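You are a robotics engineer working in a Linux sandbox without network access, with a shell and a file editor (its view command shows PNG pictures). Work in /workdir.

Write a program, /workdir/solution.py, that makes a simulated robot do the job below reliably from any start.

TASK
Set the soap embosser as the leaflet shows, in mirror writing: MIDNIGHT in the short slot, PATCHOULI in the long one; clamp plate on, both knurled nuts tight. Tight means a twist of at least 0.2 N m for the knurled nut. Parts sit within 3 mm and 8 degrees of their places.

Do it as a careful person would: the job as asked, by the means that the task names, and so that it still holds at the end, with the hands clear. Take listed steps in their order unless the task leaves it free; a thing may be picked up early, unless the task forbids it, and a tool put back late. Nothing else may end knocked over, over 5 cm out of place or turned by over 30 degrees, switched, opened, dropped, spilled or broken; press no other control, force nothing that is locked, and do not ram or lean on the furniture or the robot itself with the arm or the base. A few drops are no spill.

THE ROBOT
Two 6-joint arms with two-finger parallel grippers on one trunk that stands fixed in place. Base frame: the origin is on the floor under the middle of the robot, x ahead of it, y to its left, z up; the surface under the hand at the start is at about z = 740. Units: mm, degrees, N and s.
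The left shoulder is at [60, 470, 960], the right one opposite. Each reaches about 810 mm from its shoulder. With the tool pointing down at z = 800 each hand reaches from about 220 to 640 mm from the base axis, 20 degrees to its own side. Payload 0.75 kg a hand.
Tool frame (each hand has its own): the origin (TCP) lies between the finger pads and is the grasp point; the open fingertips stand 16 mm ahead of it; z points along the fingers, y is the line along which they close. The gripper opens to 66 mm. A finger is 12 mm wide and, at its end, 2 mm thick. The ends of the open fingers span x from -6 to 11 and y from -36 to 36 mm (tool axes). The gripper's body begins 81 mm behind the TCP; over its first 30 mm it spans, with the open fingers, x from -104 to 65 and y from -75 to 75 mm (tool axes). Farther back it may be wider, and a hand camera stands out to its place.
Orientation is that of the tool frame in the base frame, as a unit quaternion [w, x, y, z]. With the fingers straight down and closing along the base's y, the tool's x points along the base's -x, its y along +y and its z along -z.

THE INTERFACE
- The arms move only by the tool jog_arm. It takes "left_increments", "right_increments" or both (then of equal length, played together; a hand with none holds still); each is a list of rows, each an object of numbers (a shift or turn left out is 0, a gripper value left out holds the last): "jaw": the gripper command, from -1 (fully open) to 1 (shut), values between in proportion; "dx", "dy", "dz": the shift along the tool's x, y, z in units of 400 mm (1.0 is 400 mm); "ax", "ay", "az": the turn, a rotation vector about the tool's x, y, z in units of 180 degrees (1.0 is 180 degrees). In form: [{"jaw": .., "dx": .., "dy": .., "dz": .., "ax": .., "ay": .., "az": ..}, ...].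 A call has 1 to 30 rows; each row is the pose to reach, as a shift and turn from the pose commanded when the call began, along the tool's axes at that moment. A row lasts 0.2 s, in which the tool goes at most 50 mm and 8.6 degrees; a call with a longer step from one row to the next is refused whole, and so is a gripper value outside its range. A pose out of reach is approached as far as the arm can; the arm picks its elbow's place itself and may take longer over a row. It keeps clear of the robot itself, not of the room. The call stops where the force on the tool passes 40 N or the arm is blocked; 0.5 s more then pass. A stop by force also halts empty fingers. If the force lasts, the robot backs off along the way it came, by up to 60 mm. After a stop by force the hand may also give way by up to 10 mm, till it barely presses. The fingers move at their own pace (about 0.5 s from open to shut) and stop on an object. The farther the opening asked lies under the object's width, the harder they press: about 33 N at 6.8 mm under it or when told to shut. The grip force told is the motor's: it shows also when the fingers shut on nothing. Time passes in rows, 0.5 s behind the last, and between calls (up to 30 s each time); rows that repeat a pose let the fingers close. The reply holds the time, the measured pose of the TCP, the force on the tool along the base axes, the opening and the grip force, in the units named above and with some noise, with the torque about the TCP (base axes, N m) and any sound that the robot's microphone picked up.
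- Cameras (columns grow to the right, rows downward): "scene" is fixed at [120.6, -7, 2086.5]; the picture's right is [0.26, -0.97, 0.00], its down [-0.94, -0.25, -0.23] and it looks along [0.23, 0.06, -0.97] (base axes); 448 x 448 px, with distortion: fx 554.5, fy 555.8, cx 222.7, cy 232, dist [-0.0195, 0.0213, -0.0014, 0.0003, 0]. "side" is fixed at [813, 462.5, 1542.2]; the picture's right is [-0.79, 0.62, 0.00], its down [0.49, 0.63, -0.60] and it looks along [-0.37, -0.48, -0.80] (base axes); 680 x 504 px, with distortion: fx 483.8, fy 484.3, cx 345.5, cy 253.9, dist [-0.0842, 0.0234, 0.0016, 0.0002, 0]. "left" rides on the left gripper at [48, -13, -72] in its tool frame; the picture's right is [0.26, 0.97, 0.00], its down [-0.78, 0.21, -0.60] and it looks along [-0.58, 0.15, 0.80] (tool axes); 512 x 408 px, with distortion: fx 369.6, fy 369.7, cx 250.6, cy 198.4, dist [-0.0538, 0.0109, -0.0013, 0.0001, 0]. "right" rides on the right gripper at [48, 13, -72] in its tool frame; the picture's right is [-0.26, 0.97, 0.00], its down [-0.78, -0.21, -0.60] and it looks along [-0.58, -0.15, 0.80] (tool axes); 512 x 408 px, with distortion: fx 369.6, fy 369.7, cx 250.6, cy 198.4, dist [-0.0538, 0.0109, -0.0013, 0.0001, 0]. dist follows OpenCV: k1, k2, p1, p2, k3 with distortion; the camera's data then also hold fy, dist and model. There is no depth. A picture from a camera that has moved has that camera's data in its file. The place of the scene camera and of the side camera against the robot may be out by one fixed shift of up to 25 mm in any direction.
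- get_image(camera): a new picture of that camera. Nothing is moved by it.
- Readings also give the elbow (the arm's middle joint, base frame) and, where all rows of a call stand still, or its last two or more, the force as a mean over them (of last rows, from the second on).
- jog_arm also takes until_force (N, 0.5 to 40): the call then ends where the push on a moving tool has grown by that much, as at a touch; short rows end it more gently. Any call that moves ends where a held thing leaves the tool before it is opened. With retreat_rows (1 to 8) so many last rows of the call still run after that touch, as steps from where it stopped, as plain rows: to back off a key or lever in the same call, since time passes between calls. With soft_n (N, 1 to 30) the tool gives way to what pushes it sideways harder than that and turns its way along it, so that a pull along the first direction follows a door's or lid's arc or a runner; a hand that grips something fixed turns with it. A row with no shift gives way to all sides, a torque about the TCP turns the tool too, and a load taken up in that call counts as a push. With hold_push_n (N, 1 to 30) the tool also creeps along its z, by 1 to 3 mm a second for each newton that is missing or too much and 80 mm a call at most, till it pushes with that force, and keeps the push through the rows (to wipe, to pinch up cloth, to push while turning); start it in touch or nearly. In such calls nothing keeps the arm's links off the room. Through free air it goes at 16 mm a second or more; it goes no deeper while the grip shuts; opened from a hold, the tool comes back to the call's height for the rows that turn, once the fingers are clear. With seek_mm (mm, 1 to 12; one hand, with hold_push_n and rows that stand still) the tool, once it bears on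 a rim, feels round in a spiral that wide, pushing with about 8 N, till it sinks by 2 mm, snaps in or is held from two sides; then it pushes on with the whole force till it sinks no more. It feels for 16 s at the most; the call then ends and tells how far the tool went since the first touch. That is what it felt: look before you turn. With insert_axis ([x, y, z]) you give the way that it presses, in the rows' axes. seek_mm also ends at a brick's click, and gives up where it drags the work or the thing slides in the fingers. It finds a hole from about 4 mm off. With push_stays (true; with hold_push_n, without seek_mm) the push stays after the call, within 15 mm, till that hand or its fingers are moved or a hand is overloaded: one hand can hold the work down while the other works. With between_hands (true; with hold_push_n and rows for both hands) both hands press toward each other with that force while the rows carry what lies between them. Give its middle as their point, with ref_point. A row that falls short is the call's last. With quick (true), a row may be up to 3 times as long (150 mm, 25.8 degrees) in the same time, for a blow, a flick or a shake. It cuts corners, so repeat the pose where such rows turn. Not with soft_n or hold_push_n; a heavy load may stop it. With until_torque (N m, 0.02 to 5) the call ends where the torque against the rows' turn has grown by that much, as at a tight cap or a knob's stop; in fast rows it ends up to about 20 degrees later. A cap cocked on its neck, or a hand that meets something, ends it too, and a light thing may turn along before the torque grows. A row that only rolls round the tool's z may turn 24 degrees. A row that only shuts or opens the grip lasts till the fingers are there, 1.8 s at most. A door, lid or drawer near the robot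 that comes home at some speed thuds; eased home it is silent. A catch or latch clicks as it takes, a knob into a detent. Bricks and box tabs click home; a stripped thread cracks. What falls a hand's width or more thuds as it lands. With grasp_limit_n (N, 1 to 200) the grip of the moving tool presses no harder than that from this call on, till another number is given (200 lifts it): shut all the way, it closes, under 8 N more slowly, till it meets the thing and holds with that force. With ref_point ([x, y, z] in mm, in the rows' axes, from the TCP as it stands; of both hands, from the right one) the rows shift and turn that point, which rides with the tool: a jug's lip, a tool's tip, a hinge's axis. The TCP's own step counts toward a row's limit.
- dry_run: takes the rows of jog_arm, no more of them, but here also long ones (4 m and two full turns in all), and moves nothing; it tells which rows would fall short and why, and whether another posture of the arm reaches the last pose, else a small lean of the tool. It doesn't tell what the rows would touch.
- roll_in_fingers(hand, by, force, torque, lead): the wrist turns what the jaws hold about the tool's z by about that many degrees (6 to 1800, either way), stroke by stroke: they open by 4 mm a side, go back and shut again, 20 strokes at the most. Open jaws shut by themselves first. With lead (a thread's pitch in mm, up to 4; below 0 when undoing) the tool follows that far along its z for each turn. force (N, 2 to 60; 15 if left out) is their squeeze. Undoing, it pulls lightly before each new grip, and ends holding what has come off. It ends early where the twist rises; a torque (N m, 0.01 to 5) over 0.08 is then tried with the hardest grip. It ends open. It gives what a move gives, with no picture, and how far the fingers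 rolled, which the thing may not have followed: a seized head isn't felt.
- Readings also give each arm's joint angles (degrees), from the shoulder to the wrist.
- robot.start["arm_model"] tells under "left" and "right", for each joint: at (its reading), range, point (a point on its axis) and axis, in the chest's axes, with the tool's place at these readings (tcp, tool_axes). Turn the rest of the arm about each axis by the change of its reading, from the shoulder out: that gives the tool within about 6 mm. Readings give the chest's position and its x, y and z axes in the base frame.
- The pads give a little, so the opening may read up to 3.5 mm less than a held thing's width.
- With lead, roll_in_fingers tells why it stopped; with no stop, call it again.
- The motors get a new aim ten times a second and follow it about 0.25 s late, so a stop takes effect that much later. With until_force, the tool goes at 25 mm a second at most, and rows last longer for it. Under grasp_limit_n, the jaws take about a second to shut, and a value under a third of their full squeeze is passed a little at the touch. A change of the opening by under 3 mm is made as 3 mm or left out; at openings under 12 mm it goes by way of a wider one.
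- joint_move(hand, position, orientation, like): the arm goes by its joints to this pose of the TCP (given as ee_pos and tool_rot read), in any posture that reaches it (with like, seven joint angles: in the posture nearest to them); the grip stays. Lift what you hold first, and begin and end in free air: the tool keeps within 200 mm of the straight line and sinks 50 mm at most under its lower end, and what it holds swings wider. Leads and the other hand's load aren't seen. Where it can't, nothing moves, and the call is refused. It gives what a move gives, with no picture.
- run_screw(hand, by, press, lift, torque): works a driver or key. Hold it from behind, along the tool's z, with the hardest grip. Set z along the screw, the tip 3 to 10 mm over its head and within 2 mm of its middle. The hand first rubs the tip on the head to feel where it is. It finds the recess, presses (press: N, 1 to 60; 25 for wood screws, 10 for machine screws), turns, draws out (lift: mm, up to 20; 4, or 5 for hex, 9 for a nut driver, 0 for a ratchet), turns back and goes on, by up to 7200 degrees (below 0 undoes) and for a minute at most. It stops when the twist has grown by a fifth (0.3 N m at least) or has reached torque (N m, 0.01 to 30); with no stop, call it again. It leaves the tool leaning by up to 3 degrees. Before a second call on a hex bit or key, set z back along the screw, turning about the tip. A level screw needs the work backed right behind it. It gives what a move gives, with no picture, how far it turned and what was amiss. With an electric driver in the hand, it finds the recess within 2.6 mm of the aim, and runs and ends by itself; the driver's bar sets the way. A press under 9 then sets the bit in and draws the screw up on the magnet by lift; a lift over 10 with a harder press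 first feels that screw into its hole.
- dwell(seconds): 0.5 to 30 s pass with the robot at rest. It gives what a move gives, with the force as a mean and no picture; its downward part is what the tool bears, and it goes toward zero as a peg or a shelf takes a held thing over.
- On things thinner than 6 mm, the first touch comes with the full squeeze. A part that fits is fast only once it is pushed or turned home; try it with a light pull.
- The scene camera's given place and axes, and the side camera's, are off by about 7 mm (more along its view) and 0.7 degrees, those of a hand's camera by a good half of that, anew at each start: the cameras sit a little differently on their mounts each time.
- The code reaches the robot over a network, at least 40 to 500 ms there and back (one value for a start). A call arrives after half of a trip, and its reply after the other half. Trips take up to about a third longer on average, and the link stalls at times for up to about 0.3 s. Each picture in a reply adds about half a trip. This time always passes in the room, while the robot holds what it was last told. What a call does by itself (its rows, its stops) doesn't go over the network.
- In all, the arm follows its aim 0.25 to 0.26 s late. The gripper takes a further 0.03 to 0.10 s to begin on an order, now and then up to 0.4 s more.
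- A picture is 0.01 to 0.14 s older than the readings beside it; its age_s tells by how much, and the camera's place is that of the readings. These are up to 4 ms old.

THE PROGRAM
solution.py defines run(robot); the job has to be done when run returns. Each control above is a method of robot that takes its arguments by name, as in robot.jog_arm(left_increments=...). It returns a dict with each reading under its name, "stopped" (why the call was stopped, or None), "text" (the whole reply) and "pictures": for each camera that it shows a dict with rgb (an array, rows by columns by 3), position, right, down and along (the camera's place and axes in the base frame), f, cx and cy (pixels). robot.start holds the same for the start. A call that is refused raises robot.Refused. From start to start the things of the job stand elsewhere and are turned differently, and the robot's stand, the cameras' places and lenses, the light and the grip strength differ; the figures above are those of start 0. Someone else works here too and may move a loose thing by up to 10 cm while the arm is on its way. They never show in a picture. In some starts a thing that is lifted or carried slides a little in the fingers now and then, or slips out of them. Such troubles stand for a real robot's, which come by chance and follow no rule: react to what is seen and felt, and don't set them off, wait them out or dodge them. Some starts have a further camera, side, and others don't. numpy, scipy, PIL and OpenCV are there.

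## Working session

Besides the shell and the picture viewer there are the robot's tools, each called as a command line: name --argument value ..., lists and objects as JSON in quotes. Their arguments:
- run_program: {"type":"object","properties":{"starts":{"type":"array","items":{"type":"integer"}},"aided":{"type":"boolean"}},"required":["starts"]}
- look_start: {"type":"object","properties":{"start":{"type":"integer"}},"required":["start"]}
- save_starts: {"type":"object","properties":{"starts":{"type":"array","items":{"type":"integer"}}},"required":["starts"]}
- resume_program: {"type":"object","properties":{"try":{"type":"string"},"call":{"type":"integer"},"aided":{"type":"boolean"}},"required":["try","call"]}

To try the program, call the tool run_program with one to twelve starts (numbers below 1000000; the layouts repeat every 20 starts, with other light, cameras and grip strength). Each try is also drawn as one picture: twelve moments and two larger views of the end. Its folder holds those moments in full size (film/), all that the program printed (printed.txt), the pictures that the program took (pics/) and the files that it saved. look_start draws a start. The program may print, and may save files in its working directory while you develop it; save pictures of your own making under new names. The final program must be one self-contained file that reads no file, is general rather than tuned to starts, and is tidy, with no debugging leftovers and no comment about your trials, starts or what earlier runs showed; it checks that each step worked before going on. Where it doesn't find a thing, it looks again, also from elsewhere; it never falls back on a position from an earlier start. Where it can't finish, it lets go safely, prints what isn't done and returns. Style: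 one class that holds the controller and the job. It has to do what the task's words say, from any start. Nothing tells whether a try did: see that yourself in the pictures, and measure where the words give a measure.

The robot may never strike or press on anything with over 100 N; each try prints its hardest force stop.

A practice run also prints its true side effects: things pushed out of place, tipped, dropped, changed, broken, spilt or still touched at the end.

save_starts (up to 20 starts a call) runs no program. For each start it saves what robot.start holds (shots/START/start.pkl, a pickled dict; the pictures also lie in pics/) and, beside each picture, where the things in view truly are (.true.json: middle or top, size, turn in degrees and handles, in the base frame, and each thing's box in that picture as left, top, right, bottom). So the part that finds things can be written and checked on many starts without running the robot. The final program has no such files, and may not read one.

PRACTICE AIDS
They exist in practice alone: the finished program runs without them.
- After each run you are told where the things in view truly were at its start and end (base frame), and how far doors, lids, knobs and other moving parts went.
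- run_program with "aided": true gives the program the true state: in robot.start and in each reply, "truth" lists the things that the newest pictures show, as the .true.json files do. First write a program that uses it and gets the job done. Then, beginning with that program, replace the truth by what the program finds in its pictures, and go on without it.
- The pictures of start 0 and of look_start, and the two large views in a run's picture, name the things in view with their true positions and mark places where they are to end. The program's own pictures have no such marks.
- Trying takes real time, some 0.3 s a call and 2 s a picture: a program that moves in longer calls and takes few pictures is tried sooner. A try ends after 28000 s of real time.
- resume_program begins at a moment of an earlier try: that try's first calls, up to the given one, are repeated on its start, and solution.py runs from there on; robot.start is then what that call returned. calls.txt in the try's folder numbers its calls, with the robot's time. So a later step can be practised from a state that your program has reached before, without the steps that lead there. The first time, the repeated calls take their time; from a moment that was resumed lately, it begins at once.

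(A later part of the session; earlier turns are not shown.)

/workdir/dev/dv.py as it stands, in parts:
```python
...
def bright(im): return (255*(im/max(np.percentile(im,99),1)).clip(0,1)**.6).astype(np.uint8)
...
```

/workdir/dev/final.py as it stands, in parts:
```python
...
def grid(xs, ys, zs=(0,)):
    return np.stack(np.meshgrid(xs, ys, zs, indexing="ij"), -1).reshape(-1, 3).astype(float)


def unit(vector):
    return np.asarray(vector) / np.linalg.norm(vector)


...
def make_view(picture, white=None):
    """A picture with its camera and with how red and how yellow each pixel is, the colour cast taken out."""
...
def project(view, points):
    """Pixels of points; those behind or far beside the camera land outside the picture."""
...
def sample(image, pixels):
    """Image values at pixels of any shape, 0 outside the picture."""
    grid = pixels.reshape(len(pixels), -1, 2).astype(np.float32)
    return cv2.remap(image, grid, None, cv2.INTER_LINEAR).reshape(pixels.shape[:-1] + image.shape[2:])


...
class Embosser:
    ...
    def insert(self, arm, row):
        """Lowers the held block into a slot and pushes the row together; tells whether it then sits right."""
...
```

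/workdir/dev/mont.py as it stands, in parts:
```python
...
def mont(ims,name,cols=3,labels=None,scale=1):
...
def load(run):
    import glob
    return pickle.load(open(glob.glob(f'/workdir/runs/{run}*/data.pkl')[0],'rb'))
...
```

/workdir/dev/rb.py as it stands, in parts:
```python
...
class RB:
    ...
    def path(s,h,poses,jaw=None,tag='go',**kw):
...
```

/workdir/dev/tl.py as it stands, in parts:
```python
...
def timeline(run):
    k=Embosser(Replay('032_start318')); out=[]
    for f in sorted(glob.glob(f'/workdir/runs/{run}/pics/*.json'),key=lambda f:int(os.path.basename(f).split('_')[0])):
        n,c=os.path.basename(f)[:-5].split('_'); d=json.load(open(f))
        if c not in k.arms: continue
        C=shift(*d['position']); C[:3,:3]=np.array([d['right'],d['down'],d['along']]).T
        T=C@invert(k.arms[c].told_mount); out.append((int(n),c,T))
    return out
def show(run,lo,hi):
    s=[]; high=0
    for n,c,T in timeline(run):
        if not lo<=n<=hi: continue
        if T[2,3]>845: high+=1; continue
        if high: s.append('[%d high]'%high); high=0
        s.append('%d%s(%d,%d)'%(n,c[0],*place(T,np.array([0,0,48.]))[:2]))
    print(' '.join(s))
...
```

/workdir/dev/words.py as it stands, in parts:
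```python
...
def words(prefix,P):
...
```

run_program --starts '[440,441,442,443,444,445,446,447,448,449]'

```text
start 440: the program ran to its end; ended at 2146 s after 1285 calls; force stops 0; side effects: none; picture: runs/044_start440/film.png
truly, at the start (base frame, mm): clamp plate middle [342.0, 56.0, 762.0], turned -90.0 degrees; letter m block middle [507.0, -141.0, 762.0], turned 26.0 degrees; letter i block middle [541.0, 303.0, 754.0], turned -77.0 degrees; letter d block middle [270.0, 303.0, 754.0], turned 142.0 degrees; letter n block middle [425.0, -196.0, 762.0], turned 125.0 degrees; letter i block middle [247.0, -46.0, 747.0], turned -50.0 degrees; letter g block middle [494.0, 295.0, 762.0], turned 34.0 degrees; letter h block middle [563.0, 15.0, 748.0], turned -94.0 degrees; letter t block middle [306.0, -90.0, 762.0], turned 90.0 degrees; letter p block middle [266.0, -139.0, 754.0], turned -13.0 degrees; letter a block middle [257.0, 229.0, 747.0], turned 11.0 degrees; letter t block middle [347.0, -186.0, 762.0], turned -123.0 degrees; letter c block middle [520.0, 221.0, 762.0], turned 178.0 degrees; letter h block middle [273.0, 109.0, 754.0], turned 174.0 degrees; letter o block middle [523.0, 68.0, 762.0], turned -72.0 degrees; letter u block middle [268.0, 25.0, 754.0], turned -18.0 degrees
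truly, at the end (base frame, mm): clamp plate middle [453.0, 57.0, 764.0], turned -91.0 degrees; letter m block middle [467.0, 8.0, 770.0], turned -91.0 degrees; letter i block middle [468.0, 21.0, 770.0], turned -91.0 degrees; letter d block middle [468.0, 35.0, 770.0], turned -92.0 degrees; letter n block middle [468.0, 49.0, 770.0], turned 88.0 degrees; letter i block middle [439.0, 113.0, 770.0], turned 88.0 degrees; letter g block middle [470.0, 77.0, 770.0], turned -92.0 degrees; letter h block middle [437.0, 57.0, 770.0], turned 88.0 degrees; letter t block middle [436.0, 30.0, 770.0], turned -91.0 degrees; letter p block middle [435.0, 2.0, 770.0], turned -91.0 degrees; letter a block middle [436.0, 16.0, 770.0], turned -91.0 degrees; letter t block middle [470.0, 105.0, 770.0], turned -92.0 degrees; letter c block middle [436.0, 43.0, 770.0], turned -92.0 degrees; letter h block middle [470.0, 92.0, 770.0], turned -92.0 degrees; letter o block middle [437.0, 71.0, 770.0], turned -92.0 degrees; letter u block middle [438.0, 85.0, 770.0], turned -92.0 degrees
The embosser is set, the left nut with 0.36 N m and the right nut with 0.38 N m.

start 441: the program ran to its end; ended at 2632 s after 1461 calls; force stops 0; side effects: none; picture: runs/044_start441/film.png
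truly, at the start (base frame, mm): clamp plate middle [392.0, 106.0, 762.0], turned -90.0 degrees; letter m block middle [370.0, -79.0, 762.0], turned 105.0 degrees; letter i block middle [315.0, 70.0, 747.0], turned -85.0 degrees; letter d block middle [448.0, 173.0, 762.0], turned -4.0 degrees; letter n block middle [528.0, -39.0, 762.0], turned 30.0 degrees; letter i block middle [393.0, 305.0, 762.0], turned 145.0 degrees; letter g block middle [432.0, 274.0, 762.0], turned -67.0 degrees; letter h block middle [567.0, -5.0, 762.0], turned -109.0 degrees; letter t block middle [382.0, -45.0, 762.0], turned -180.0 degrees; letter p block middle [558.0, 95.0, 762.0], turned -90.0 degrees; letter a block middle [475.0, 259.0, 762.0], turned 153.0 degrees; letter t block middle [402.0, -194.0, 754.0], turned 20.0 degrees; letter c block middle [346.0, 354.0, 762.0], turned -145.0 degrees; letter h block middle [592.0, 221.0, 754.0], turned -39.0 degrees; letter o block middle [337.0, -11.0, 762.0], turned -139.0 degrees; letter u block middle [337.0, -151.0, 762.0], turned -116.0 degrees
truly, at the end (base frame, mm): clamp plate middle [501.0, 106.0, 764.0], turned -89.0 degrees; letter m block middle [518.0, 57.0, 770.0], turned -89.0 degrees; letter i block middle [484.0, 160.0, 770.0], turned -89.0 degrees; letter d block middle [518.0, 84.0, 770.0], turned -89.0 degrees; letter n block middle [518.0, 98.0, 770.0], turned 91.0 degrees; letter i block middle [518.0, 71.0, 770.0], turned 91.0 degrees; letter g block middle [517.0, 126.0, 770.0], turned -89.0 degrees; letter h block middle [486.0, 104.0, 770.0], turned -89.0 degrees; letter t block middle [516.0, 154.0, 770.0], turned -89.0 degrees; letter p block middle [487.0, 49.0, 770.0], turned -89.0 degrees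; letter a block middle [486.0, 63.0, 770.0], turned -89.0 degrees; letter t block middle [486.0, 77.0, 770.0], turned -89.0 degrees; letter c block middle [486.0, 90.0, 770.0], turned -89.0 degrees; letter h block middle [516.0, 140.0, 770.0], turned -89.0 degrees; letter o block middle [485.0, 118.0, 770.0], turned -89.0 degrees; letter u block middle [485.0, 132.0, 770.0], turned -89.0 degrees
Trouble with putting on the right nut: it slipped out of the fingers.
The embosser is set, the left nut with 0.38 N m and the right nut with 0.31 N m.

start 442: the program ran to its end; ended at 2843 s after 1633 calls; force stops 1, the hardest at 40 N; side effects: none; picture: runs/044_start442/film.png
truly, at the start (base frame, mm): clamp plate middle [342.0, 156.0, 762.0], turned -90.0 degrees; letter m block middle [554.0, 130.0, 747.0], turned -61.0 degrees; letter i block middle [299.0, 319.0, 762.0], turned -7.0 degrees; letter d block middle [519.0, 339.0, 762.0], turned 125.0 degrees; letter n block middle [451.0, -87.0, 762.0], turned -85.0 degrees; letter i block middle [431.0, 308.0, 762.0], turned -66.0 degrees; letter g block middle [267.0, 207.0, 754.0], turned 146.0 degrees; letter h block middle [336.0, 427.0, 762.0], turned 128.0 degrees; letter t block middle [329.0, 3.0, 762.0], turned -102.0 degrees; letter p block middle [325.0, -106.0, 762.0], turned -80.0 degrees; letter a block middle [544.0, 168.0, 747.0], turned -168.0 degrees; letter t block middle [509.0, 40.0, 762.0], turned -107.0 degrees; letter c block middle [543.0, 188.0, 747.0], turned -21.0 degrees; letter h block middle [346.0, 328.0, 762.0], turned 38.0 degrees; letter o block middle [542.0, -13.0, 754.0], turned 114.0 degrees; letter u block middle [266.0, 41.0, 754.0], turned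 48.0 degrees
truly, at the end (base frame, mm): clamp plate middle [451.0, 156.0, 764.0], turned -90.0 degrees; letter m block middle [467.0, 108.0, 770.0], turned -90.0 degrees; letter i block middle [468.0, 164.0, 770.0], turned -90.0 degrees; letter d block middle [468.0, 136.0, 770.0], turned -90.0 degrees; letter n block middle [468.0, 150.0, 770.0], turned -90.0 degrees; letter i block middle [436.0, 211.0, 770.0], turned -90.0 degrees; letter g block middle [468.0, 177.0, 770.0], turned -90.0 degrees; letter h block middle [436.0, 155.0, 770.0], turned -90.0 degrees; letter t block middle [468.0, 205.0, 770.0], turned -90.0 degrees; letter p block middle [436.0, 100.0, 770.0], turned -90.0 degrees; letter a block middle [435.0, 114.0, 770.0], turned -90.0 degrees; letter t block middle [435.0, 128.0, 770.0], turned -90.0 degrees; letter c block middle [436.0, 142.0, 770.0], turned -90.0 degrees; letter h block middle [468.0, 191.0, 770.0], turned -90.0 degrees; letter o block middle [435.0, 169.0, 770.0], turned 90.0 degrees; letter u block middle [436.0, 183.0, 770.0], turned -90.0 degrees
Trouble with letter 1 of MIDNIGHT: it is not in the fingers as it should be.
Trouble with letter 2 of PATCHOULI: the fingers did not close on it.
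Trouble with letter 2 of PATCHOULI: the fingers did not close on it.
Trouble with letter 4 of PATCHOULI: it is not where it should be.
The embosser is set, the left nut with 0.30 N m and the right nut with 0.30 N m.

start 443: the program ran to its end; ended at 2198 s after 1342 calls; force stops 0; side effects: none; picture: runs/044_start443/film.png
truly, at the start (base frame, mm): clamp plate middle [392.0, 106.0, 762.0], turned -90.0 degrees; letter m block middle [363.0, -112.0, 762.0], turned -148.0 degrees; letter i block middle [318.0, 41.0, 754.0], turned 67.0 degrees; letter d block middle [537.0, 304.0, 762.0], turned -27.0 degrees; letter n block middle [394.0, -167.0, 762.0], turned -179.0 degrees; letter i block middle [302.0, 368.0, 747.0], turned 81.0 degrees; letter g block middle [363.0, 363.0, 762.0], turned -173.0 degrees; letter h block middle [570.0, 80.0, 762.0], turned -165.0 degrees; letter t block middle [488.0, -151.0, 762.0], turned -122.0 degrees; letter p block middle [508.0, -70.0, 762.0], turned -107.0 degrees; letter a block middle [533.0, 341.0, 762.0], turned 26.0 degrees; letter t block middle [534.0, -108.0, 762.0], turned 3.0 degrees; letter c block middle [605.0, 180.0, 748.0], turned 169.0 degrees; letter h block middle [299.0, 224.0, 747.0], turned 11.0 degrees; letter o block middle [445.0, 76.0, 762.0], turned -167.0 degrees; letter u block middle [606.0, -75.0, 747.0], turned 43.0 degrees
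truly, at the end (base frame, mm): clamp plate middle [501.0, 107.0, 764.0], turned -89.0 degrees; letter m block middle [518.0, 57.0, 770.0], turned -89.0 degrees; letter i block middle [518.0, 71.0, 770.0], turned 91.0 degrees; letter d block middle [518.0, 85.0, 770.0], turned -89.0 degrees; letter n block middle [518.0, 99.0, 770.0], turned -89.0 degrees; letter i block middle [484.0, 161.0, 770.0], turned -89.0 degrees; letter g block middle [517.0, 126.0, 770.0], turned -89.0 degrees; letter h block middle [517.0, 140.0, 770.0], turned 91.0 degrees; letter t block middle [486.0, 78.0, 770.0], turned -89.0 degrees; letter p block middle [486.0, 50.0, 770.0], turned -89.0 degrees; letter a block middle [486.0, 64.0, 770.0], turned -89.0 degrees; letter t block middle [517.0, 154.0, 770.0], turned -89.0 degrees; letter c block middle [486.0, 91.0, 770.0], turned -89.0 degrees; letter h block middle [485.0, 105.0, 770.0], turned -89.0 degrees; letter o block middle [485.0, 119.0, 770.0], turned 91.0 degrees; letter u block middle [485.0, 133.0, 770.0], turned -89.0 degrees
The embosser is set, the left nut with 0.40 N m and the right nut with 0.43 N m.

start 444: the program ran to its end; ended at 2747 s after 1399 calls; force stops 0; side effects: none; picture: runs/044_start444/film.png
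truly, at the start (base frame, mm): clamp plate middle [342.0, -44.0, 762.0], turned -90.0 degrees; letter m block middle [465.0, -194.0, 762.0], turned 94.0 degrees; letter i block middle [550.0, 147.0, 747.0], turned 18.0 degrees; letter d block middle [264.0, 114.0, 754.0], turned -180.0 degrees; letter n block middle [543.0, -69.0, 754.0], turned 15.0 degrees; letter i block middle [518.0, 58.0, 762.0], turned -138.0 degrees; letter g block middle [456.0, 101.0, 762.0], turned -104.0 degrees; letter h block middle [245.0, -23.0, 747.0], turned 156.0 degrees; letter t block middle [339.0, -303.0, 762.0], turned 78.0 degrees; letter p block middle [478.0, -346.0, 747.0], turned -121.0 degrees; letter a block middle [562.0, 195.0, 748.0], turned 103.0 degrees; letter t block middle [489.0, -229.0, 762.0], turned 4.0 degrees; letter c block middle [285.0, 38.0, 762.0], turned -105.0 degrees; letter h block middle [444.0, 235.0, 762.0], turned -84.0 degrees; letter o block middle [266.0, -189.0, 754.0], turned -99.0 degrees; letter u block middle [559.0, -317.0, 748.0], turned -99.0 degrees
truly, at the end (base frame, mm): clamp plate middle [453.0, -43.0, 764.0], turned -91.0 degrees; letter m block middle [468.0, -92.0, 770.0], turned -91.0 degrees; letter i block middle [438.0, 13.0, 770.0], turned -91.0 degrees; letter d block middle [469.0, -65.0, 770.0], turned -92.0 degrees; letter n block middle [469.0, -51.0, 770.0], turned 89.0 degrees; letter i block middle [469.0, -78.0, 770.0], turned 88.0 degrees; letter g block middle [470.0, -22.0, 770.0], turned -91.0 degrees; letter h block middle [437.0, -43.0, 770.0], turned 89.0 degrees; letter t block middle [470.0, 6.0, 770.0], turned -91.0 degrees; letter p block middle [436.0, -99.0, 770.0], turned -91.0 degrees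; letter a block middle [436.0, -85.0, 770.0], turned -91.0 degrees; letter t block middle [437.0, -71.0, 770.0], turned -92.0 degrees; letter c block middle [437.0, -57.0, 770.0], turned -92.0 degrees; letter h block middle [470.0, -8.0, 770.0], turned -91.0 degrees; letter o block middle [438.0, -29.0, 770.0], turned 89.0 degrees; letter u block middle [438.0, -15.0, 770.0], turned -91.0 degrees
Trouble with putting on the left nut: it is not where it should be.
The embosser is set, the left nut with 0.31 N m and the right nut with 0.37 N m.

start 445: the program ran to its end; ended at 2592 s after 1302 calls; force stops 0; side effects: none; picture: runs/044_start445/film.png
truly, at the start (base frame, mm): clamp plate middle [342.0, 6.0, 762.0], turned -90.0 degrees; letter m block middle [452.0, -168.0, 762.0], turned -71.0 degrees; letter i block middle [519.0, -16.0, 762.0], turned 98.0 degrees; letter d block middle [567.0, -115.0, 748.0], turned -100.0 degrees; letter n block middle [364.0, -306.0, 747.0], turned -102.0 degrees; letter i block middle [269.0, 225.0, 754.0], turned -165.0 degrees; letter g block middle [265.0, 89.0, 754.0], turned -25.0 degrees; letter h block middle [326.0, 245.0, 762.0], turned 136.0 degrees; letter t block middle [295.0, 148.0, 762.0], turned -113.0 degrees; letter p block middle [519.0, 17.0, 762.0], turned 62.0 degrees; letter a block middle [558.0, 169.0, 747.0], turned 132.0 degrees; letter t block middle [497.0, -286.0, 754.0], turned -113.0 degrees; letter c block middle [516.0, 89.0, 762.0], turned -115.0 degrees; letter h block middle [360.0, 158.0, 762.0], turned -22.0 degrees; letter o block middle [500.0, -187.0, 762.0], turned -175.0 degrees; letter u block middle [303.0, -155.0, 762.0], turned 166.0 degrees
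truly, at the end (base frame, mm): clamp plate middle [452.0, 9.0, 764.0], turned -90.0 degrees; letter m block middle [468.0, -40.0, 770.0], turned -90.0 degrees; letter i block middle [468.0, -26.0, 770.0], turned 90.0 degrees; letter d block middle [468.0, -12.0, 770.0], turned -90.0 degrees; letter n block middle [468.0, 1.0, 770.0], turned -90.0 degrees; letter i block middle [468.0, 15.0, 770.0], turned -90.0 degrees; letter g block middle [468.0, 29.0, 770.0], turned -90.0 degrees; letter h block middle [436.0, 9.0, 770.0], turned 90.0 degrees; letter t block middle [468.0, 57.0, 770.0], turned -90.0 degrees; letter p block middle [436.0, -47.0, 770.0], turned -90.0 degrees; letter a block middle [436.0, -33.0, 770.0], turned -90.0 degrees; letter t block middle [436.0, -19.0, 770.0], turned -90.0 degrees; letter c block middle [436.0, -5.0, 770.0], turned -90.0 degrees; letter h block middle [468.0, 43.0, 770.0], turned -90.0 degrees; letter o block middle [436.0, 22.0, 770.0], turned -90.0 degrees; letter u block middle [436.0, 36.0, 770.0], turned -90.0 degrees
The embosser is set, the left nut with 0.36 N m and the right nut with 0.34 N m.

start 446: the program ran to its end; ended at 2240 s after 1285 calls; force stops 0; side effects: none; picture: runs/044_start446/film.png
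truly, at the start (base frame, mm): clamp plate middle [342.0, 106.0, 762.0], turned -90.0 degrees; letter m block middle [245.0, -104.0, 747.0], turned 142.0 degrees; letter i block middle [250.0, 340.0, 748.0], turned 107.0 degrees; letter d block middle [516.0, 278.0, 762.0], turned 115.0 degrees; letter n block middle [285.0, 72.0, 762.0], turned -143.0 degrees; letter i block middle [394.0, 282.0, 762.0], turned -37.0 degrees; letter g block middle [387.0, 341.0, 762.0], turned -67.0 degrees; letter h block middle [341.0, 379.0, 762.0], turned -124.0 degrees; letter t block middle [346.0, 273.0, 762.0], turned 90.0 degrees; letter p block middle [512.0, 139.0, 762.0], turned 123.0 degrees; letter a block middle [537.0, 390.0, 754.0], turned 85.0 degrees; letter t block middle [379.0, -207.0, 747.0], turned 137.0 degrees; letter c block middle [432.0, 285.0, 762.0], turned 126.0 degrees; letter h block middle [538.0, 356.0, 754.0], turned -174.0 degrees; letter o block middle [264.0, -148.0, 754.0], turned 159.0 degrees; letter u block middle [420.0, -154.0, 762.0], turned -38.0 degrees
truly, at the end (base frame, mm): clamp plate middle [450.0, 105.0, 764.0], turned -90.0 degrees; letter m block middle [467.0, 55.0, 770.0], turned -90.0 degrees; letter i block middle [434.0, 160.0, 770.0], turned -90.0 degrees; letter d block middle [467.0, 83.0, 770.0], turned -90.0 degrees; letter n block middle [467.0, 97.0, 770.0], turned -90.0 degrees; letter i block middle [467.0, 111.0, 770.0], turned -90.0 degrees; letter g block middle [466.0, 125.0, 770.0], turned -90.0 degrees; letter h block middle [434.0, 104.0, 770.0], turned 90.0 degrees; letter t block middle [435.0, 76.0, 770.0], turned -90.0 degrees; letter p block middle [435.0, 49.0, 770.0], turned -90.0 degrees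; letter a block middle [435.0, 62.0, 770.0], turned -90.0 degrees; letter t block middle [466.0, 153.0, 770.0], turned -90.0 degrees; letter c block middle [435.0, 90.0, 770.0], turned -90.0 degrees; letter h block middle [466.0, 139.0, 770.0], turned 90.0 degrees; letter o block middle [435.0, 118.0, 770.0], turned 90.0 degrees; letter u block middle [434.0, 132.0, 770.0], turned -90.0 degrees
The embosser is set, the left nut with 0.37 N m and the right nut with 0.32 N m.

start 447: the program ran to its end; ended at 2504 s after 1507 calls; force stops 0; side effects: none; picture: runs/044_start447/film.png
truly, at the start (base frame, mm): clamp plate middle [342.0, 6.0, 762.0], turned -90.0 degrees; letter m block middle [512.0, -64.0, 762.0], turned -180.0 degrees; letter i block middle [519.0, 121.0, 762.0], turned -44.0 degrees; letter d block middle [268.0, 122.0, 754.0], turned -135.0 degrees; letter n block middle [264.0, 26.0, 748.0], turned 94.0 degrees; letter i block middle [393.0, 236.0, 762.0], turned -139.0 degrees; letter g block middle [512.0, 45.0, 762.0], turned 109.0 degrees; letter h block middle [540.0, -175.0, 754.0], turned -82.0 degrees; letter t block middle [322.0, -221.0, 762.0], turned 31.0 degrees; letter p block middle [541.0, -112.0, 754.0], turned -116.0 degrees; letter a block middle [558.0, 274.0, 747.0], turned 57.0 degrees; letter t block middle [387.0, -229.0, 762.0], turned -14.0 degrees; letter c block middle [385.0, 161.0, 762.0], turned 26.0 degrees; letter h block middle [477.0, 242.0, 762.0], turned 28.0 degrees; letter o block middle [260.0, -31.0, 747.0], turned -131.0 degrees; letter u block middle [435.0, -189.0, 762.0], turned 92.0 degrees
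truly, at the end (base frame, mm): clamp plate middle [452.0, 6.0, 764.0], turned -90.0 degrees; letter m block middle [468.0, -42.0, 770.0], turned -91.0 degrees; letter i block middle [468.0, -28.0, 770.0], turned -90.0 degrees; letter d block middle [468.0, -14.0, 770.0], turned -90.0 degrees; letter n block middle [468.0, 0.0, 770.0], turned 90.0 degrees; letter i block middle [468.0, 13.0, 770.0], turned 89.0 degrees; letter g block middle [468.0, 27.0, 770.0], turned -91.0 degrees; letter h block middle [436.0, 7.0, 770.0], turned 90.0 degrees; letter t block middle [436.0, -20.0, 770.0], turned -90.0 degrees; letter p block middle [436.0, -48.0, 770.0], turned -90.0 degrees; letter a block middle [436.0, -34.0, 770.0], turned -90.0 degrees; letter t block middle [468.0, 55.0, 770.0], turned -91.0 degrees; letter c block middle [436.0, -7.0, 770.0], turned -90.0 degrees; letter h block middle [468.0, 41.0, 770.0], turned 90.0 degrees; letter o block middle [436.0, 21.0, 770.0], turned 90.0 degrees; letter u block middle [436.0, 35.0, 770.0], turned -90.0 degrees
Trouble with putting on the left nut: it is not where it should be.
The embosser is set, the left nut with 0.28 N m and the right nut with 0.26 N m.

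start 448: the program ran to its end; ended at 2362 s after 1417 calls; force stops 0; side effects: none; picture: runs/044_start448/film.png
truly, at the start (base frame, mm): clamp plate middle [342.0, 56.0, 762.0], turned -90.0 degrees; letter m block middle [432.0, -242.0, 747.0], turned 114.0 degrees; letter i block middle [256.0, 301.0, 747.0], turned -105.0 degrees; letter d block middle [265.0, 167.0, 754.0], turned 94.0 degrees; letter n block middle [328.0, -200.0, 762.0], turned -5.0 degrees; letter i block middle [268.0, 242.0, 754.0], turned -24.0 degrees; letter g block middle [547.0, 119.0, 749.0], turned -97.0 degrees; letter h block middle [507.0, -68.0, 762.0], turned 174.0 degrees; letter t block middle [266.0, -178.0, 754.0], turned 34.0 degrees; letter p block middle [324.0, -102.0, 762.0], turned 153.0 degrees; letter a block middle [553.0, 164.0, 748.0], turned -7.0 degrees; letter t block middle [257.0, 98.0, 747.0], turned -33.0 degrees; letter c block middle [368.0, 231.0, 762.0], turned 100.0 degrees; letter h block middle [476.0, 248.0, 762.0], turned -177.0 degrees; letter o block middle [255.0, -39.0, 747.0], turned -146.0 degrees; letter u block middle [388.0, -254.0, 747.0], turned -34.0 degrees
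truly, at the end (base frame, mm): clamp plate middle [451.0, 57.0, 764.0], turned -91.0 degrees; letter m block middle [467.0, 6.0, 770.0], turned -91.0 degrees; letter i block middle [437.0, 110.0, 770.0], turned -91.0 degrees; letter d block middle [467.0, 34.0, 770.0], turned -91.0 degrees; letter n block middle [467.0, 48.0, 770.0], turned -91.0 degrees; letter i block middle [468.0, 62.0, 770.0], turned 89.0 degrees; letter g block middle [468.0, 76.0, 770.0], turned -91.0 degrees; letter h block middle [468.0, 89.0, 770.0], turned -91.0 degrees; letter t block middle [435.0, 27.0, 770.0], turned -91.0 degrees; letter p block middle [435.0, 0.0, 770.0], turned -91.0 degrees; letter a block middle [435.0, 13.0, 770.0], turned -91.0 degrees; letter t block middle [468.0, 103.0, 770.0], turned -91.0 degrees; letter c block middle [435.0, 41.0, 770.0], turned -91.0 degrees; letter h block middle [436.0, 55.0, 770.0], turned 89.0 degrees; letter o block middle [436.0, 69.0, 770.0], turned -91.0 degrees; letter u block middle [436.0, 82.0, 770.0], turned -91.0 degrees
The embosser is set, the left nut with 0.33 N m and the right nut with 0.33 N m.

start 449: the program ran to its end; ended at 2604 s after 1503 calls; force stops 0; side effects: none; picture: runs/044_start449/film.png
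truly, at the start (base frame, mm): clamp plate middle [442.0, 56.0, 762.0], turned -90.0 degrees; letter m block middle [616.0, -28.0, 762.0], turned 50.0 degrees; letter i block middle [396.0, 202.0, 762.0], turned 126.0 degrees; letter d block middle [552.0, 209.0, 762.0], turned 172.0 degrees; letter n block middle [413.0, -183.0, 762.0], turned 25.0 degrees; letter i block middle [365.0, -71.0, 747.0], turned -177.0 degrees; letter g block middle [581.0, 311.0, 762.0], turned 55.0 degrees; letter h block middle [656.0, 265.0, 748.0], turned 104.0 degrees; letter t block middle [443.0, 223.0, 762.0], turned -149.0 degrees; letter p block middle [504.0, -207.0, 762.0], turned -145.0 degrees; letter a block middle [421.0, 300.0, 762.0], turned 43.0 degrees; letter t block middle [364.0, -160.0, 754.0], turned 70.0 degrees; letter c block middle [398.0, 249.0, 762.0], turned 126.0 degrees; letter h block middle [493.0, 261.0, 762.0], turned 12.0 degrees; letter o block middle [638.0, 103.0, 754.0], turned -176.0 degrees; letter u block middle [452.0, -234.0, 754.0], turned 0.0 degrees
truly, at the end (base frame, mm): clamp plate middle [553.0, 55.0, 764.0], turned -90.0 degrees; letter m block middle [569.0, 6.0, 770.0], turned -90.0 degrees; letter i block middle [569.0, 20.0, 770.0], turned 90.0 degrees; letter d block middle [569.0, 34.0, 770.0], turned -89.0 degrees; letter n block middle [569.0, 48.0, 770.0], turned 91.0 degrees; letter i block middle [536.0, 110.0, 770.0], turned -90.0 degrees; letter g block middle [568.0, 76.0, 770.0], turned -90.0 degrees; letter h block middle [536.0, 54.0, 770.0], turned -90.0 degrees; letter t block middle [568.0, 103.0, 770.0], turned -90.0 degrees; letter p block middle [537.0, -1.0, 770.0], turned -90.0 degrees; letter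 a block middle [537.0, 13.0, 770.0], turned -90.0 degrees; letter t block middle [537.0, 27.0, 770.0], turned -90.0 degrees; letter c block middle [537.0, 40.0, 770.0], turned -90.0 degrees; letter h block middle [568.0, 89.0, 770.0], turned -89.0 degrees; letter o block middle [536.0, 68.0, 770.0], turned -90.0 degrees; letter u block middle [536.0, 82.0, 770.0], turned -90.0 degrees
Trouble with putting on the right nut: it is not where it should be.
The embosser is set, the left nut with 0.37 N m and the right nut with 0.34 N m.
```

```bash
cd /workdir && cat > /tmp/w44.py <<'E'
import sys; sys.path.insert(0,'/workdir/dev')
from words import *
words('044',{440:(453,57),441:(501,106),442:(451,156),443:(501,107),444:(453,-43),445:(452,9),446:(450,105),447:(452,6),448:(451,57),449:(553,55)})
import shutil; shutil.copy('/workdir/v/a.png','/workdir/v/words44.png')
ims=[];tags=[]
for s in range(440,450):
    run=f'044_start{s}'; TL=timeline(run)
    for c in ('left','right'):
        n=[n for n,cc,T in TL if cc==c][-1]
        ims.append(bright(cv2.imread(f'runs/{run}/pics/{n:03d}_{c}.png')[::-1,::-1].copy())); tags.append(f'{s} {c[0]} {n}')
mont(ims,'/workdir/v/nuts44.png',5,tags,.6)
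E
python3 /tmp/w44.py; ls runs/044_start442; ls runs/044_start442/film; grep -n -i "force" runs/044_start442/calls.txt | grep -v until_force | head; head -5 runs/044_start442/calls.txt
```

```text
calls.txt
film
film.png
pics
printed.txt
solution.py
00_0s.png
01_53s.png
02_114s.png
03_254s.png
04_434s.png
05_675s.png
06_983s.png
07_1215s.png
08_1497s.png
09_1948s.png
10_2398s.png
11_2843s.png
1 0.8 s joint_move
2 4.0 s jog_arm
3 4.8 s joint_move
4 9.6 s jog_arm
5 9.7 s get_image
```

View /workdir/v/words44.png

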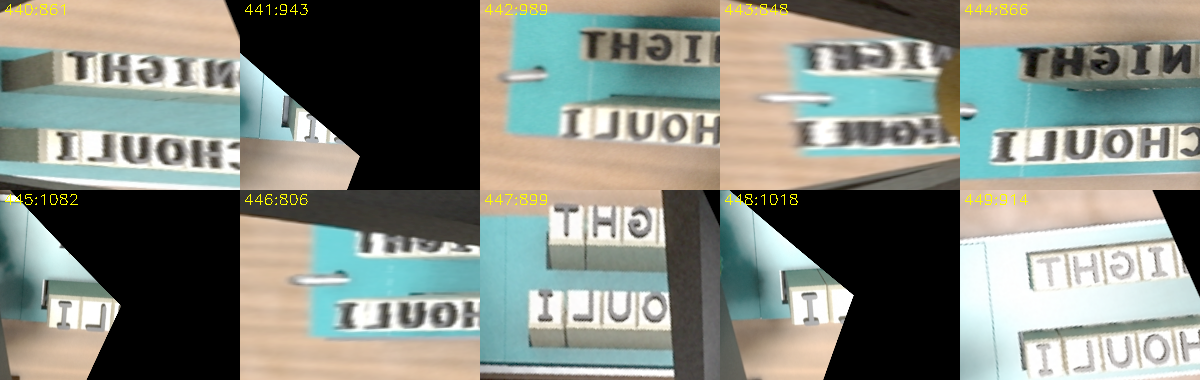

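View /workdir/v/nuts44.png

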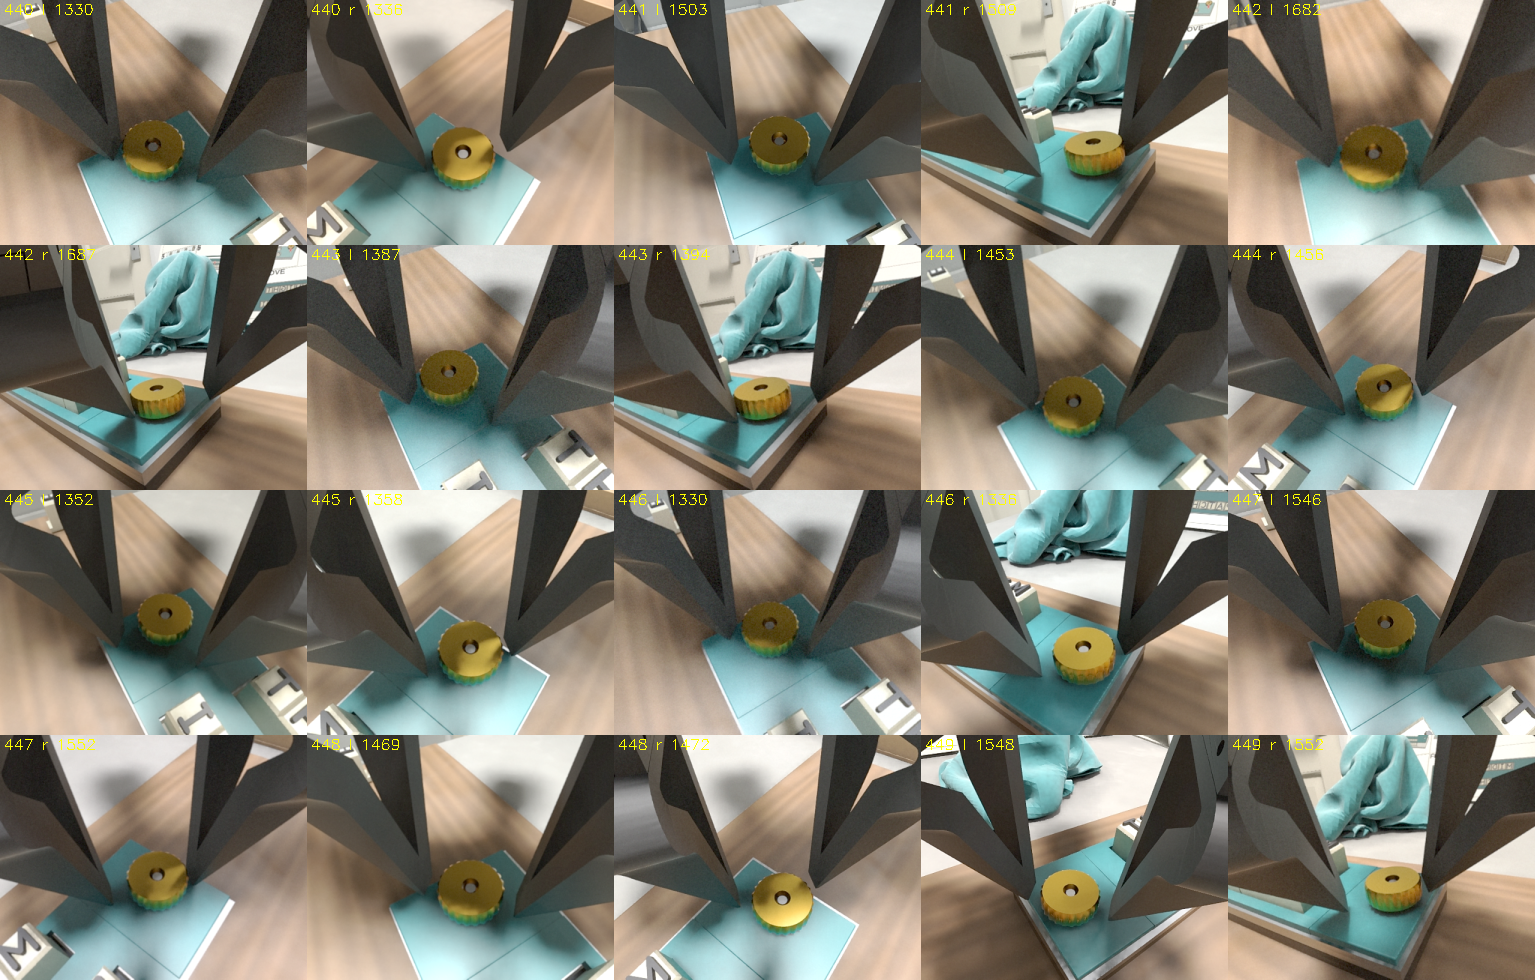

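```bash
cd /workdir && cat > /tmp/w44b.py <<'E'
import sys; sys.path.insert(0,'/workdir/dev')
from tl import *
P={441:(501,106),443:(501,107),445:(452,9),448:(451,57)}
out=[];tags=[]
for s,(x,y) in P.items():
    run=f'044_start{s}'; TL=timeline(run); cands=[]
    g=grid(np.arange(x+40,x-40,-.45),np.arange(y+85,y-85,-.45),[784]); g=g.reshape(len(np.arange(x+40,x-40,-.45)),-1,3)
    for n,c,T in TL:
        f=f'runs/{run}/pics/{n:03d}_{c}.png'
        if n<TL[-1][0]*.6 or np.hypot(T[0,3]-x,T[1,3]-y)>220: continue
        d=json.load(open(f[:-4]+'.json')); d['rgb']=cv2.imread(f)[...,::-1]
        v=make_view(d,np.zeros(2)); px=project(v,g); im=sample(v.image,px)
        lit=(im.mean(2)>60).mean()
        mid=im[82:96].reshape(-1,3).mean(0); teal=mid[1]>mid[0]*1.1
        sharp=np.abs(cv2.Laplacian(np.float32(im[100:150,40:200].mean(2)),cv2.CV_32F)).mean()
        cands.append((lit+teal*.3+min(sharp,12)/30,n,im))
    cands.sort(key=lambda c:-c[0]); got=[]
    for sc,n,im in cands:
        if all(abs(n-m)>25 for m in got):
            got.append(n); out.append(bright(np.uint8(im[:,:,::-1]))); tags.append(f'{s}:{n}')
        if len(got)==3: break
mont(out,'/workdir/v/words44b.png',3,tags,1)
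E
python3 /tmp/w44b.py
```

```text
(no output)
```

View /workdir/v/words44b.png

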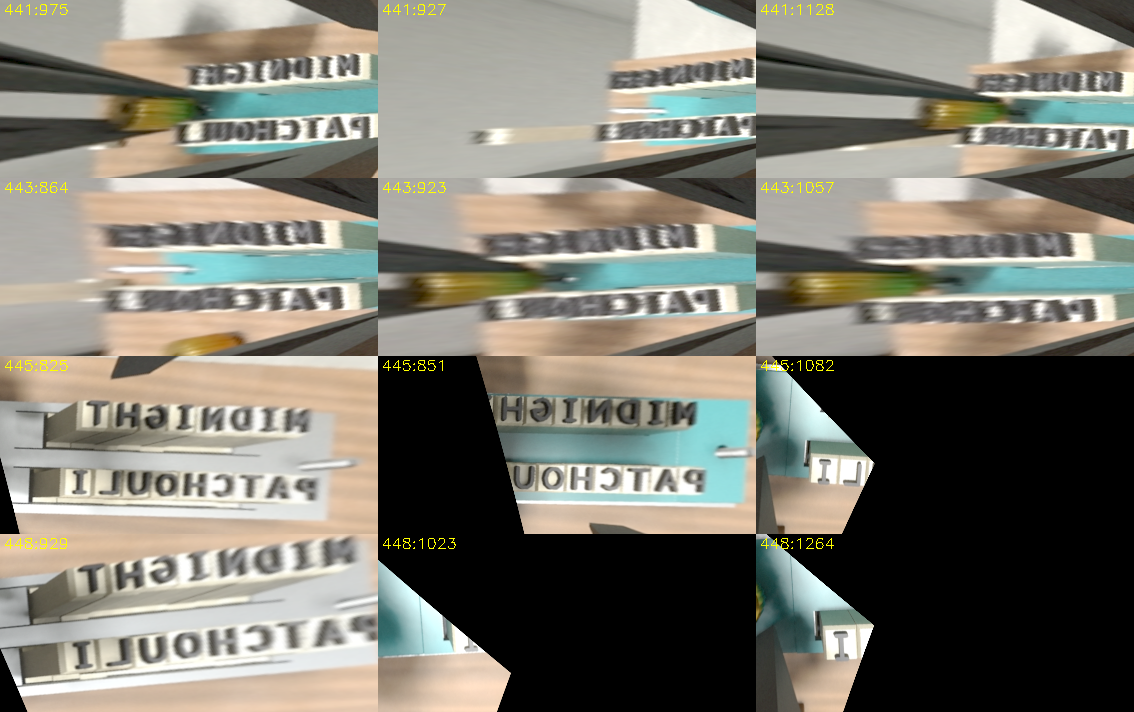

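```bash
cd /workdir && cat > /tmp/w44c.py <<'E'
import sys; sys.path.insert(0,'/workdir/dev')
from tl import *
P={441:(501,106,840,935),443:(501,107,760,850)}
out=[];tags=[]
for s,(x,y,lo,hi) in P.items():
    run=f'044_start{s}'; TL=timeline(run); cands=[]
    xs=np.arange(x+40,x-40,-.45)
    g=grid(xs,np.arange(y+85,y-85,-.45),[784]).reshape(len(xs),-1,3)
    for n,c,T in TL:
        f=f'runs/{run}/pics/{n:03d}_{c}.png'
        if not lo<=n<=hi: continue
        d=json.load(open(f[:-4]+'.json')); d['rgb']=cv2.imread(f)[...,::-1]
        v=make_view(d,np.zeros(2)); px=project(v,g); im=sample(v.image,px)
        lit=(im[90:160,30:150].mean(2)>60).mean()
        cands.append((lit*unit(v.camera[:3,3]-[x,y+50,784])[2],n,im))
    cands=[c for c in cands if c[0]>.55]
    for sc,n,im in sorted(cands,key=lambda c:-c[1])[:6]:
        out.append(bright(np.uint8(im[:,:,::-1]))); tags.append(f'{s}:{n}')
mont(out,'/workdir/v/words44c.png',3,tags,1)
E
python3 /tmp/w44c.py; cat runs/044_start442/printed.txt; grep -v -E "s (jog_arm|get_image|joint_move|dry_run|dwell|roll_in_fingers)$" runs/044_start442/calls.txt | head
```

```text
Trouble with letter 1 of MIDNIGHT: it is not in the fingers as it should be.
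Trouble with letter 2 of PATCHOULI: the fingers did not close on it.
Trouble with letter 2 of PATCHOULI: the fingers did not close on it.
Trouble with letter 4 of PATCHOULI: it is not where it should be.
The embosser is set, the left nut with 0.30 N m and the right nut with 0.30 N m.
```

View /workdir/v/words44c.png

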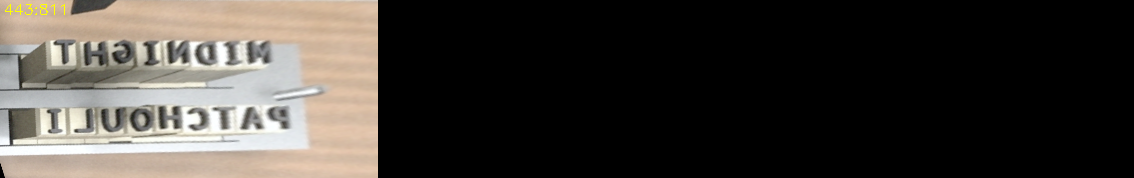

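View /workdir/runs/044_start442/film.png

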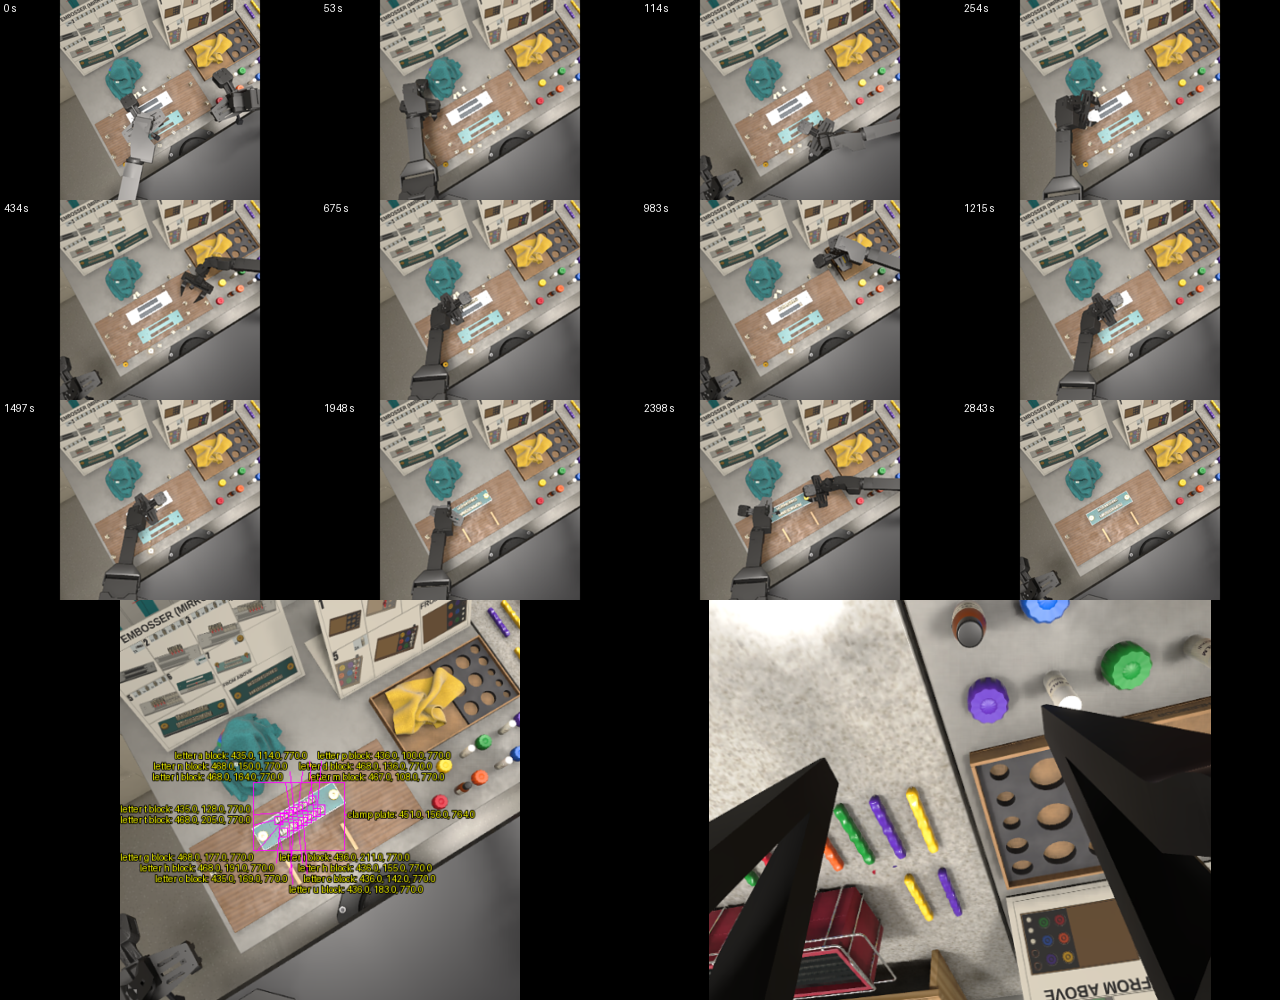

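```bash
cd /workdir && cat > /tmp/w44d.py <<'E'
import sys; sys.path.insert(0,'/workdir/dev')
from tl import *
show('044_start441',780,960)
print()
show('044_start442',100,720)
E
python3 /tmp/w44d.py
```

```text
784l(503,91) 786l(471,200) 788l(472,-18) 792r(557,-86) 797r(572,-86) [26 high] 860l(511,-66) 868l(521,-75) 871l(351,54) 877l(358,70) 880r(351,95) 886r(348,114) 888r(352,94) 897r(353,82) 899r(380,76) 904r(389,81) 906r(501,25) 914r(500,23) 916r(500,22) 921r(500,23) 927r(499,22) 935l(320,102) 941l(320,106) 943l(494,212) 949l(502,205) 954l(502,201)

[1 high] 106l(559,130) 109l(543,163) 116l(544,169) 123l(545,164) [24 high] 186l(558,129) 195l(572,128) 199l(382,-25) 206l(385,-21) 210r(383,-6) 216r(384,8) 218r(372,4) 226r(381,-7) 229l(384,-19) 234l(388,-24) 236l(472,97) 244l(473,89) 246l(471,96) 252l(473,89) 256l(473,97) 258l(291,108) 265l(290,106) 267l(473,114) 275l(471,107) 279l(471,110) 283l(515,345) 288l(513,350) 291l(472,123) 296l(471,117) 300l(472,123) 303l(449,-96) 310l(455,-108) 312l(474,136) 323l(474,128) 327l(474,138) 330l(306,317) 335l(309,316) 337l(470,157) 342l(471,150) 346l(473,153) 348l(264,203) 354l(263,206) 356l(380,-11) 362l(379,-16) 364l(388,-15) 369l(395,-15) 372l(473,167) 377l(473,159) 381l(475,165) 383l(352,331) 388l(357,334) 390l(472,180) 398l(473,174) 402l(472,182) 404l(327,-8) 409l(327,-12) 411l(476,197) 417l(474,188) 421l(474,194) 424l(324,-116) 431l(327,-123) 433l(445,85) 439l(443,80) 443l(442,90) 446l(550,169) [24 high] 511l(549,183) [22 high] 572r(391,69) [1 high] 579l(484,64) [1 high] 584l(414,96) 586l(435,55) 588l(553,160) 597l(560,154) 599l(337,-11) 608l(343,-9) 611r(338,-4) 618r(334,10) 620r(351,20) 627r(350,5) 629r(374,14) 631r(325,-45) 635l(339,-1) 642l(339,8) 644l(443,104) 653l(438,100) 657l(439,103) 659l(507,33) 665l(505,21) 667l(443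,113) 677l(441,110) 682l(441,120) 685l(553,180) 691l(558,168) 693l(339,-28) 699l(342,-19) 702r(351,0)
```

```bash
cd /workdir && cat > /tmp/w44e.py <<'E'
import sys; sys.path.insert(0,'/workdir/dev')
from tl import *
def im(run,n): return bright(cv2.imread(glob.glob(f'/workdir/runs/{run}/pics/{n:03d}_*.png')[0])[::-1,::-1].copy())
A=[('044_start441',n) for n in (860,868,943,954)]+[('044_start442',n) for n in (106,116,123,186,446,511,588,597)]
mont([im(r,n) for r,n in A],'/workdir/v/a.png',4,[f'{r[-3:]}:{n}' for r,n in A],.75)
E
python3 /tmp/w44e.py
```

```text
(no output)
```

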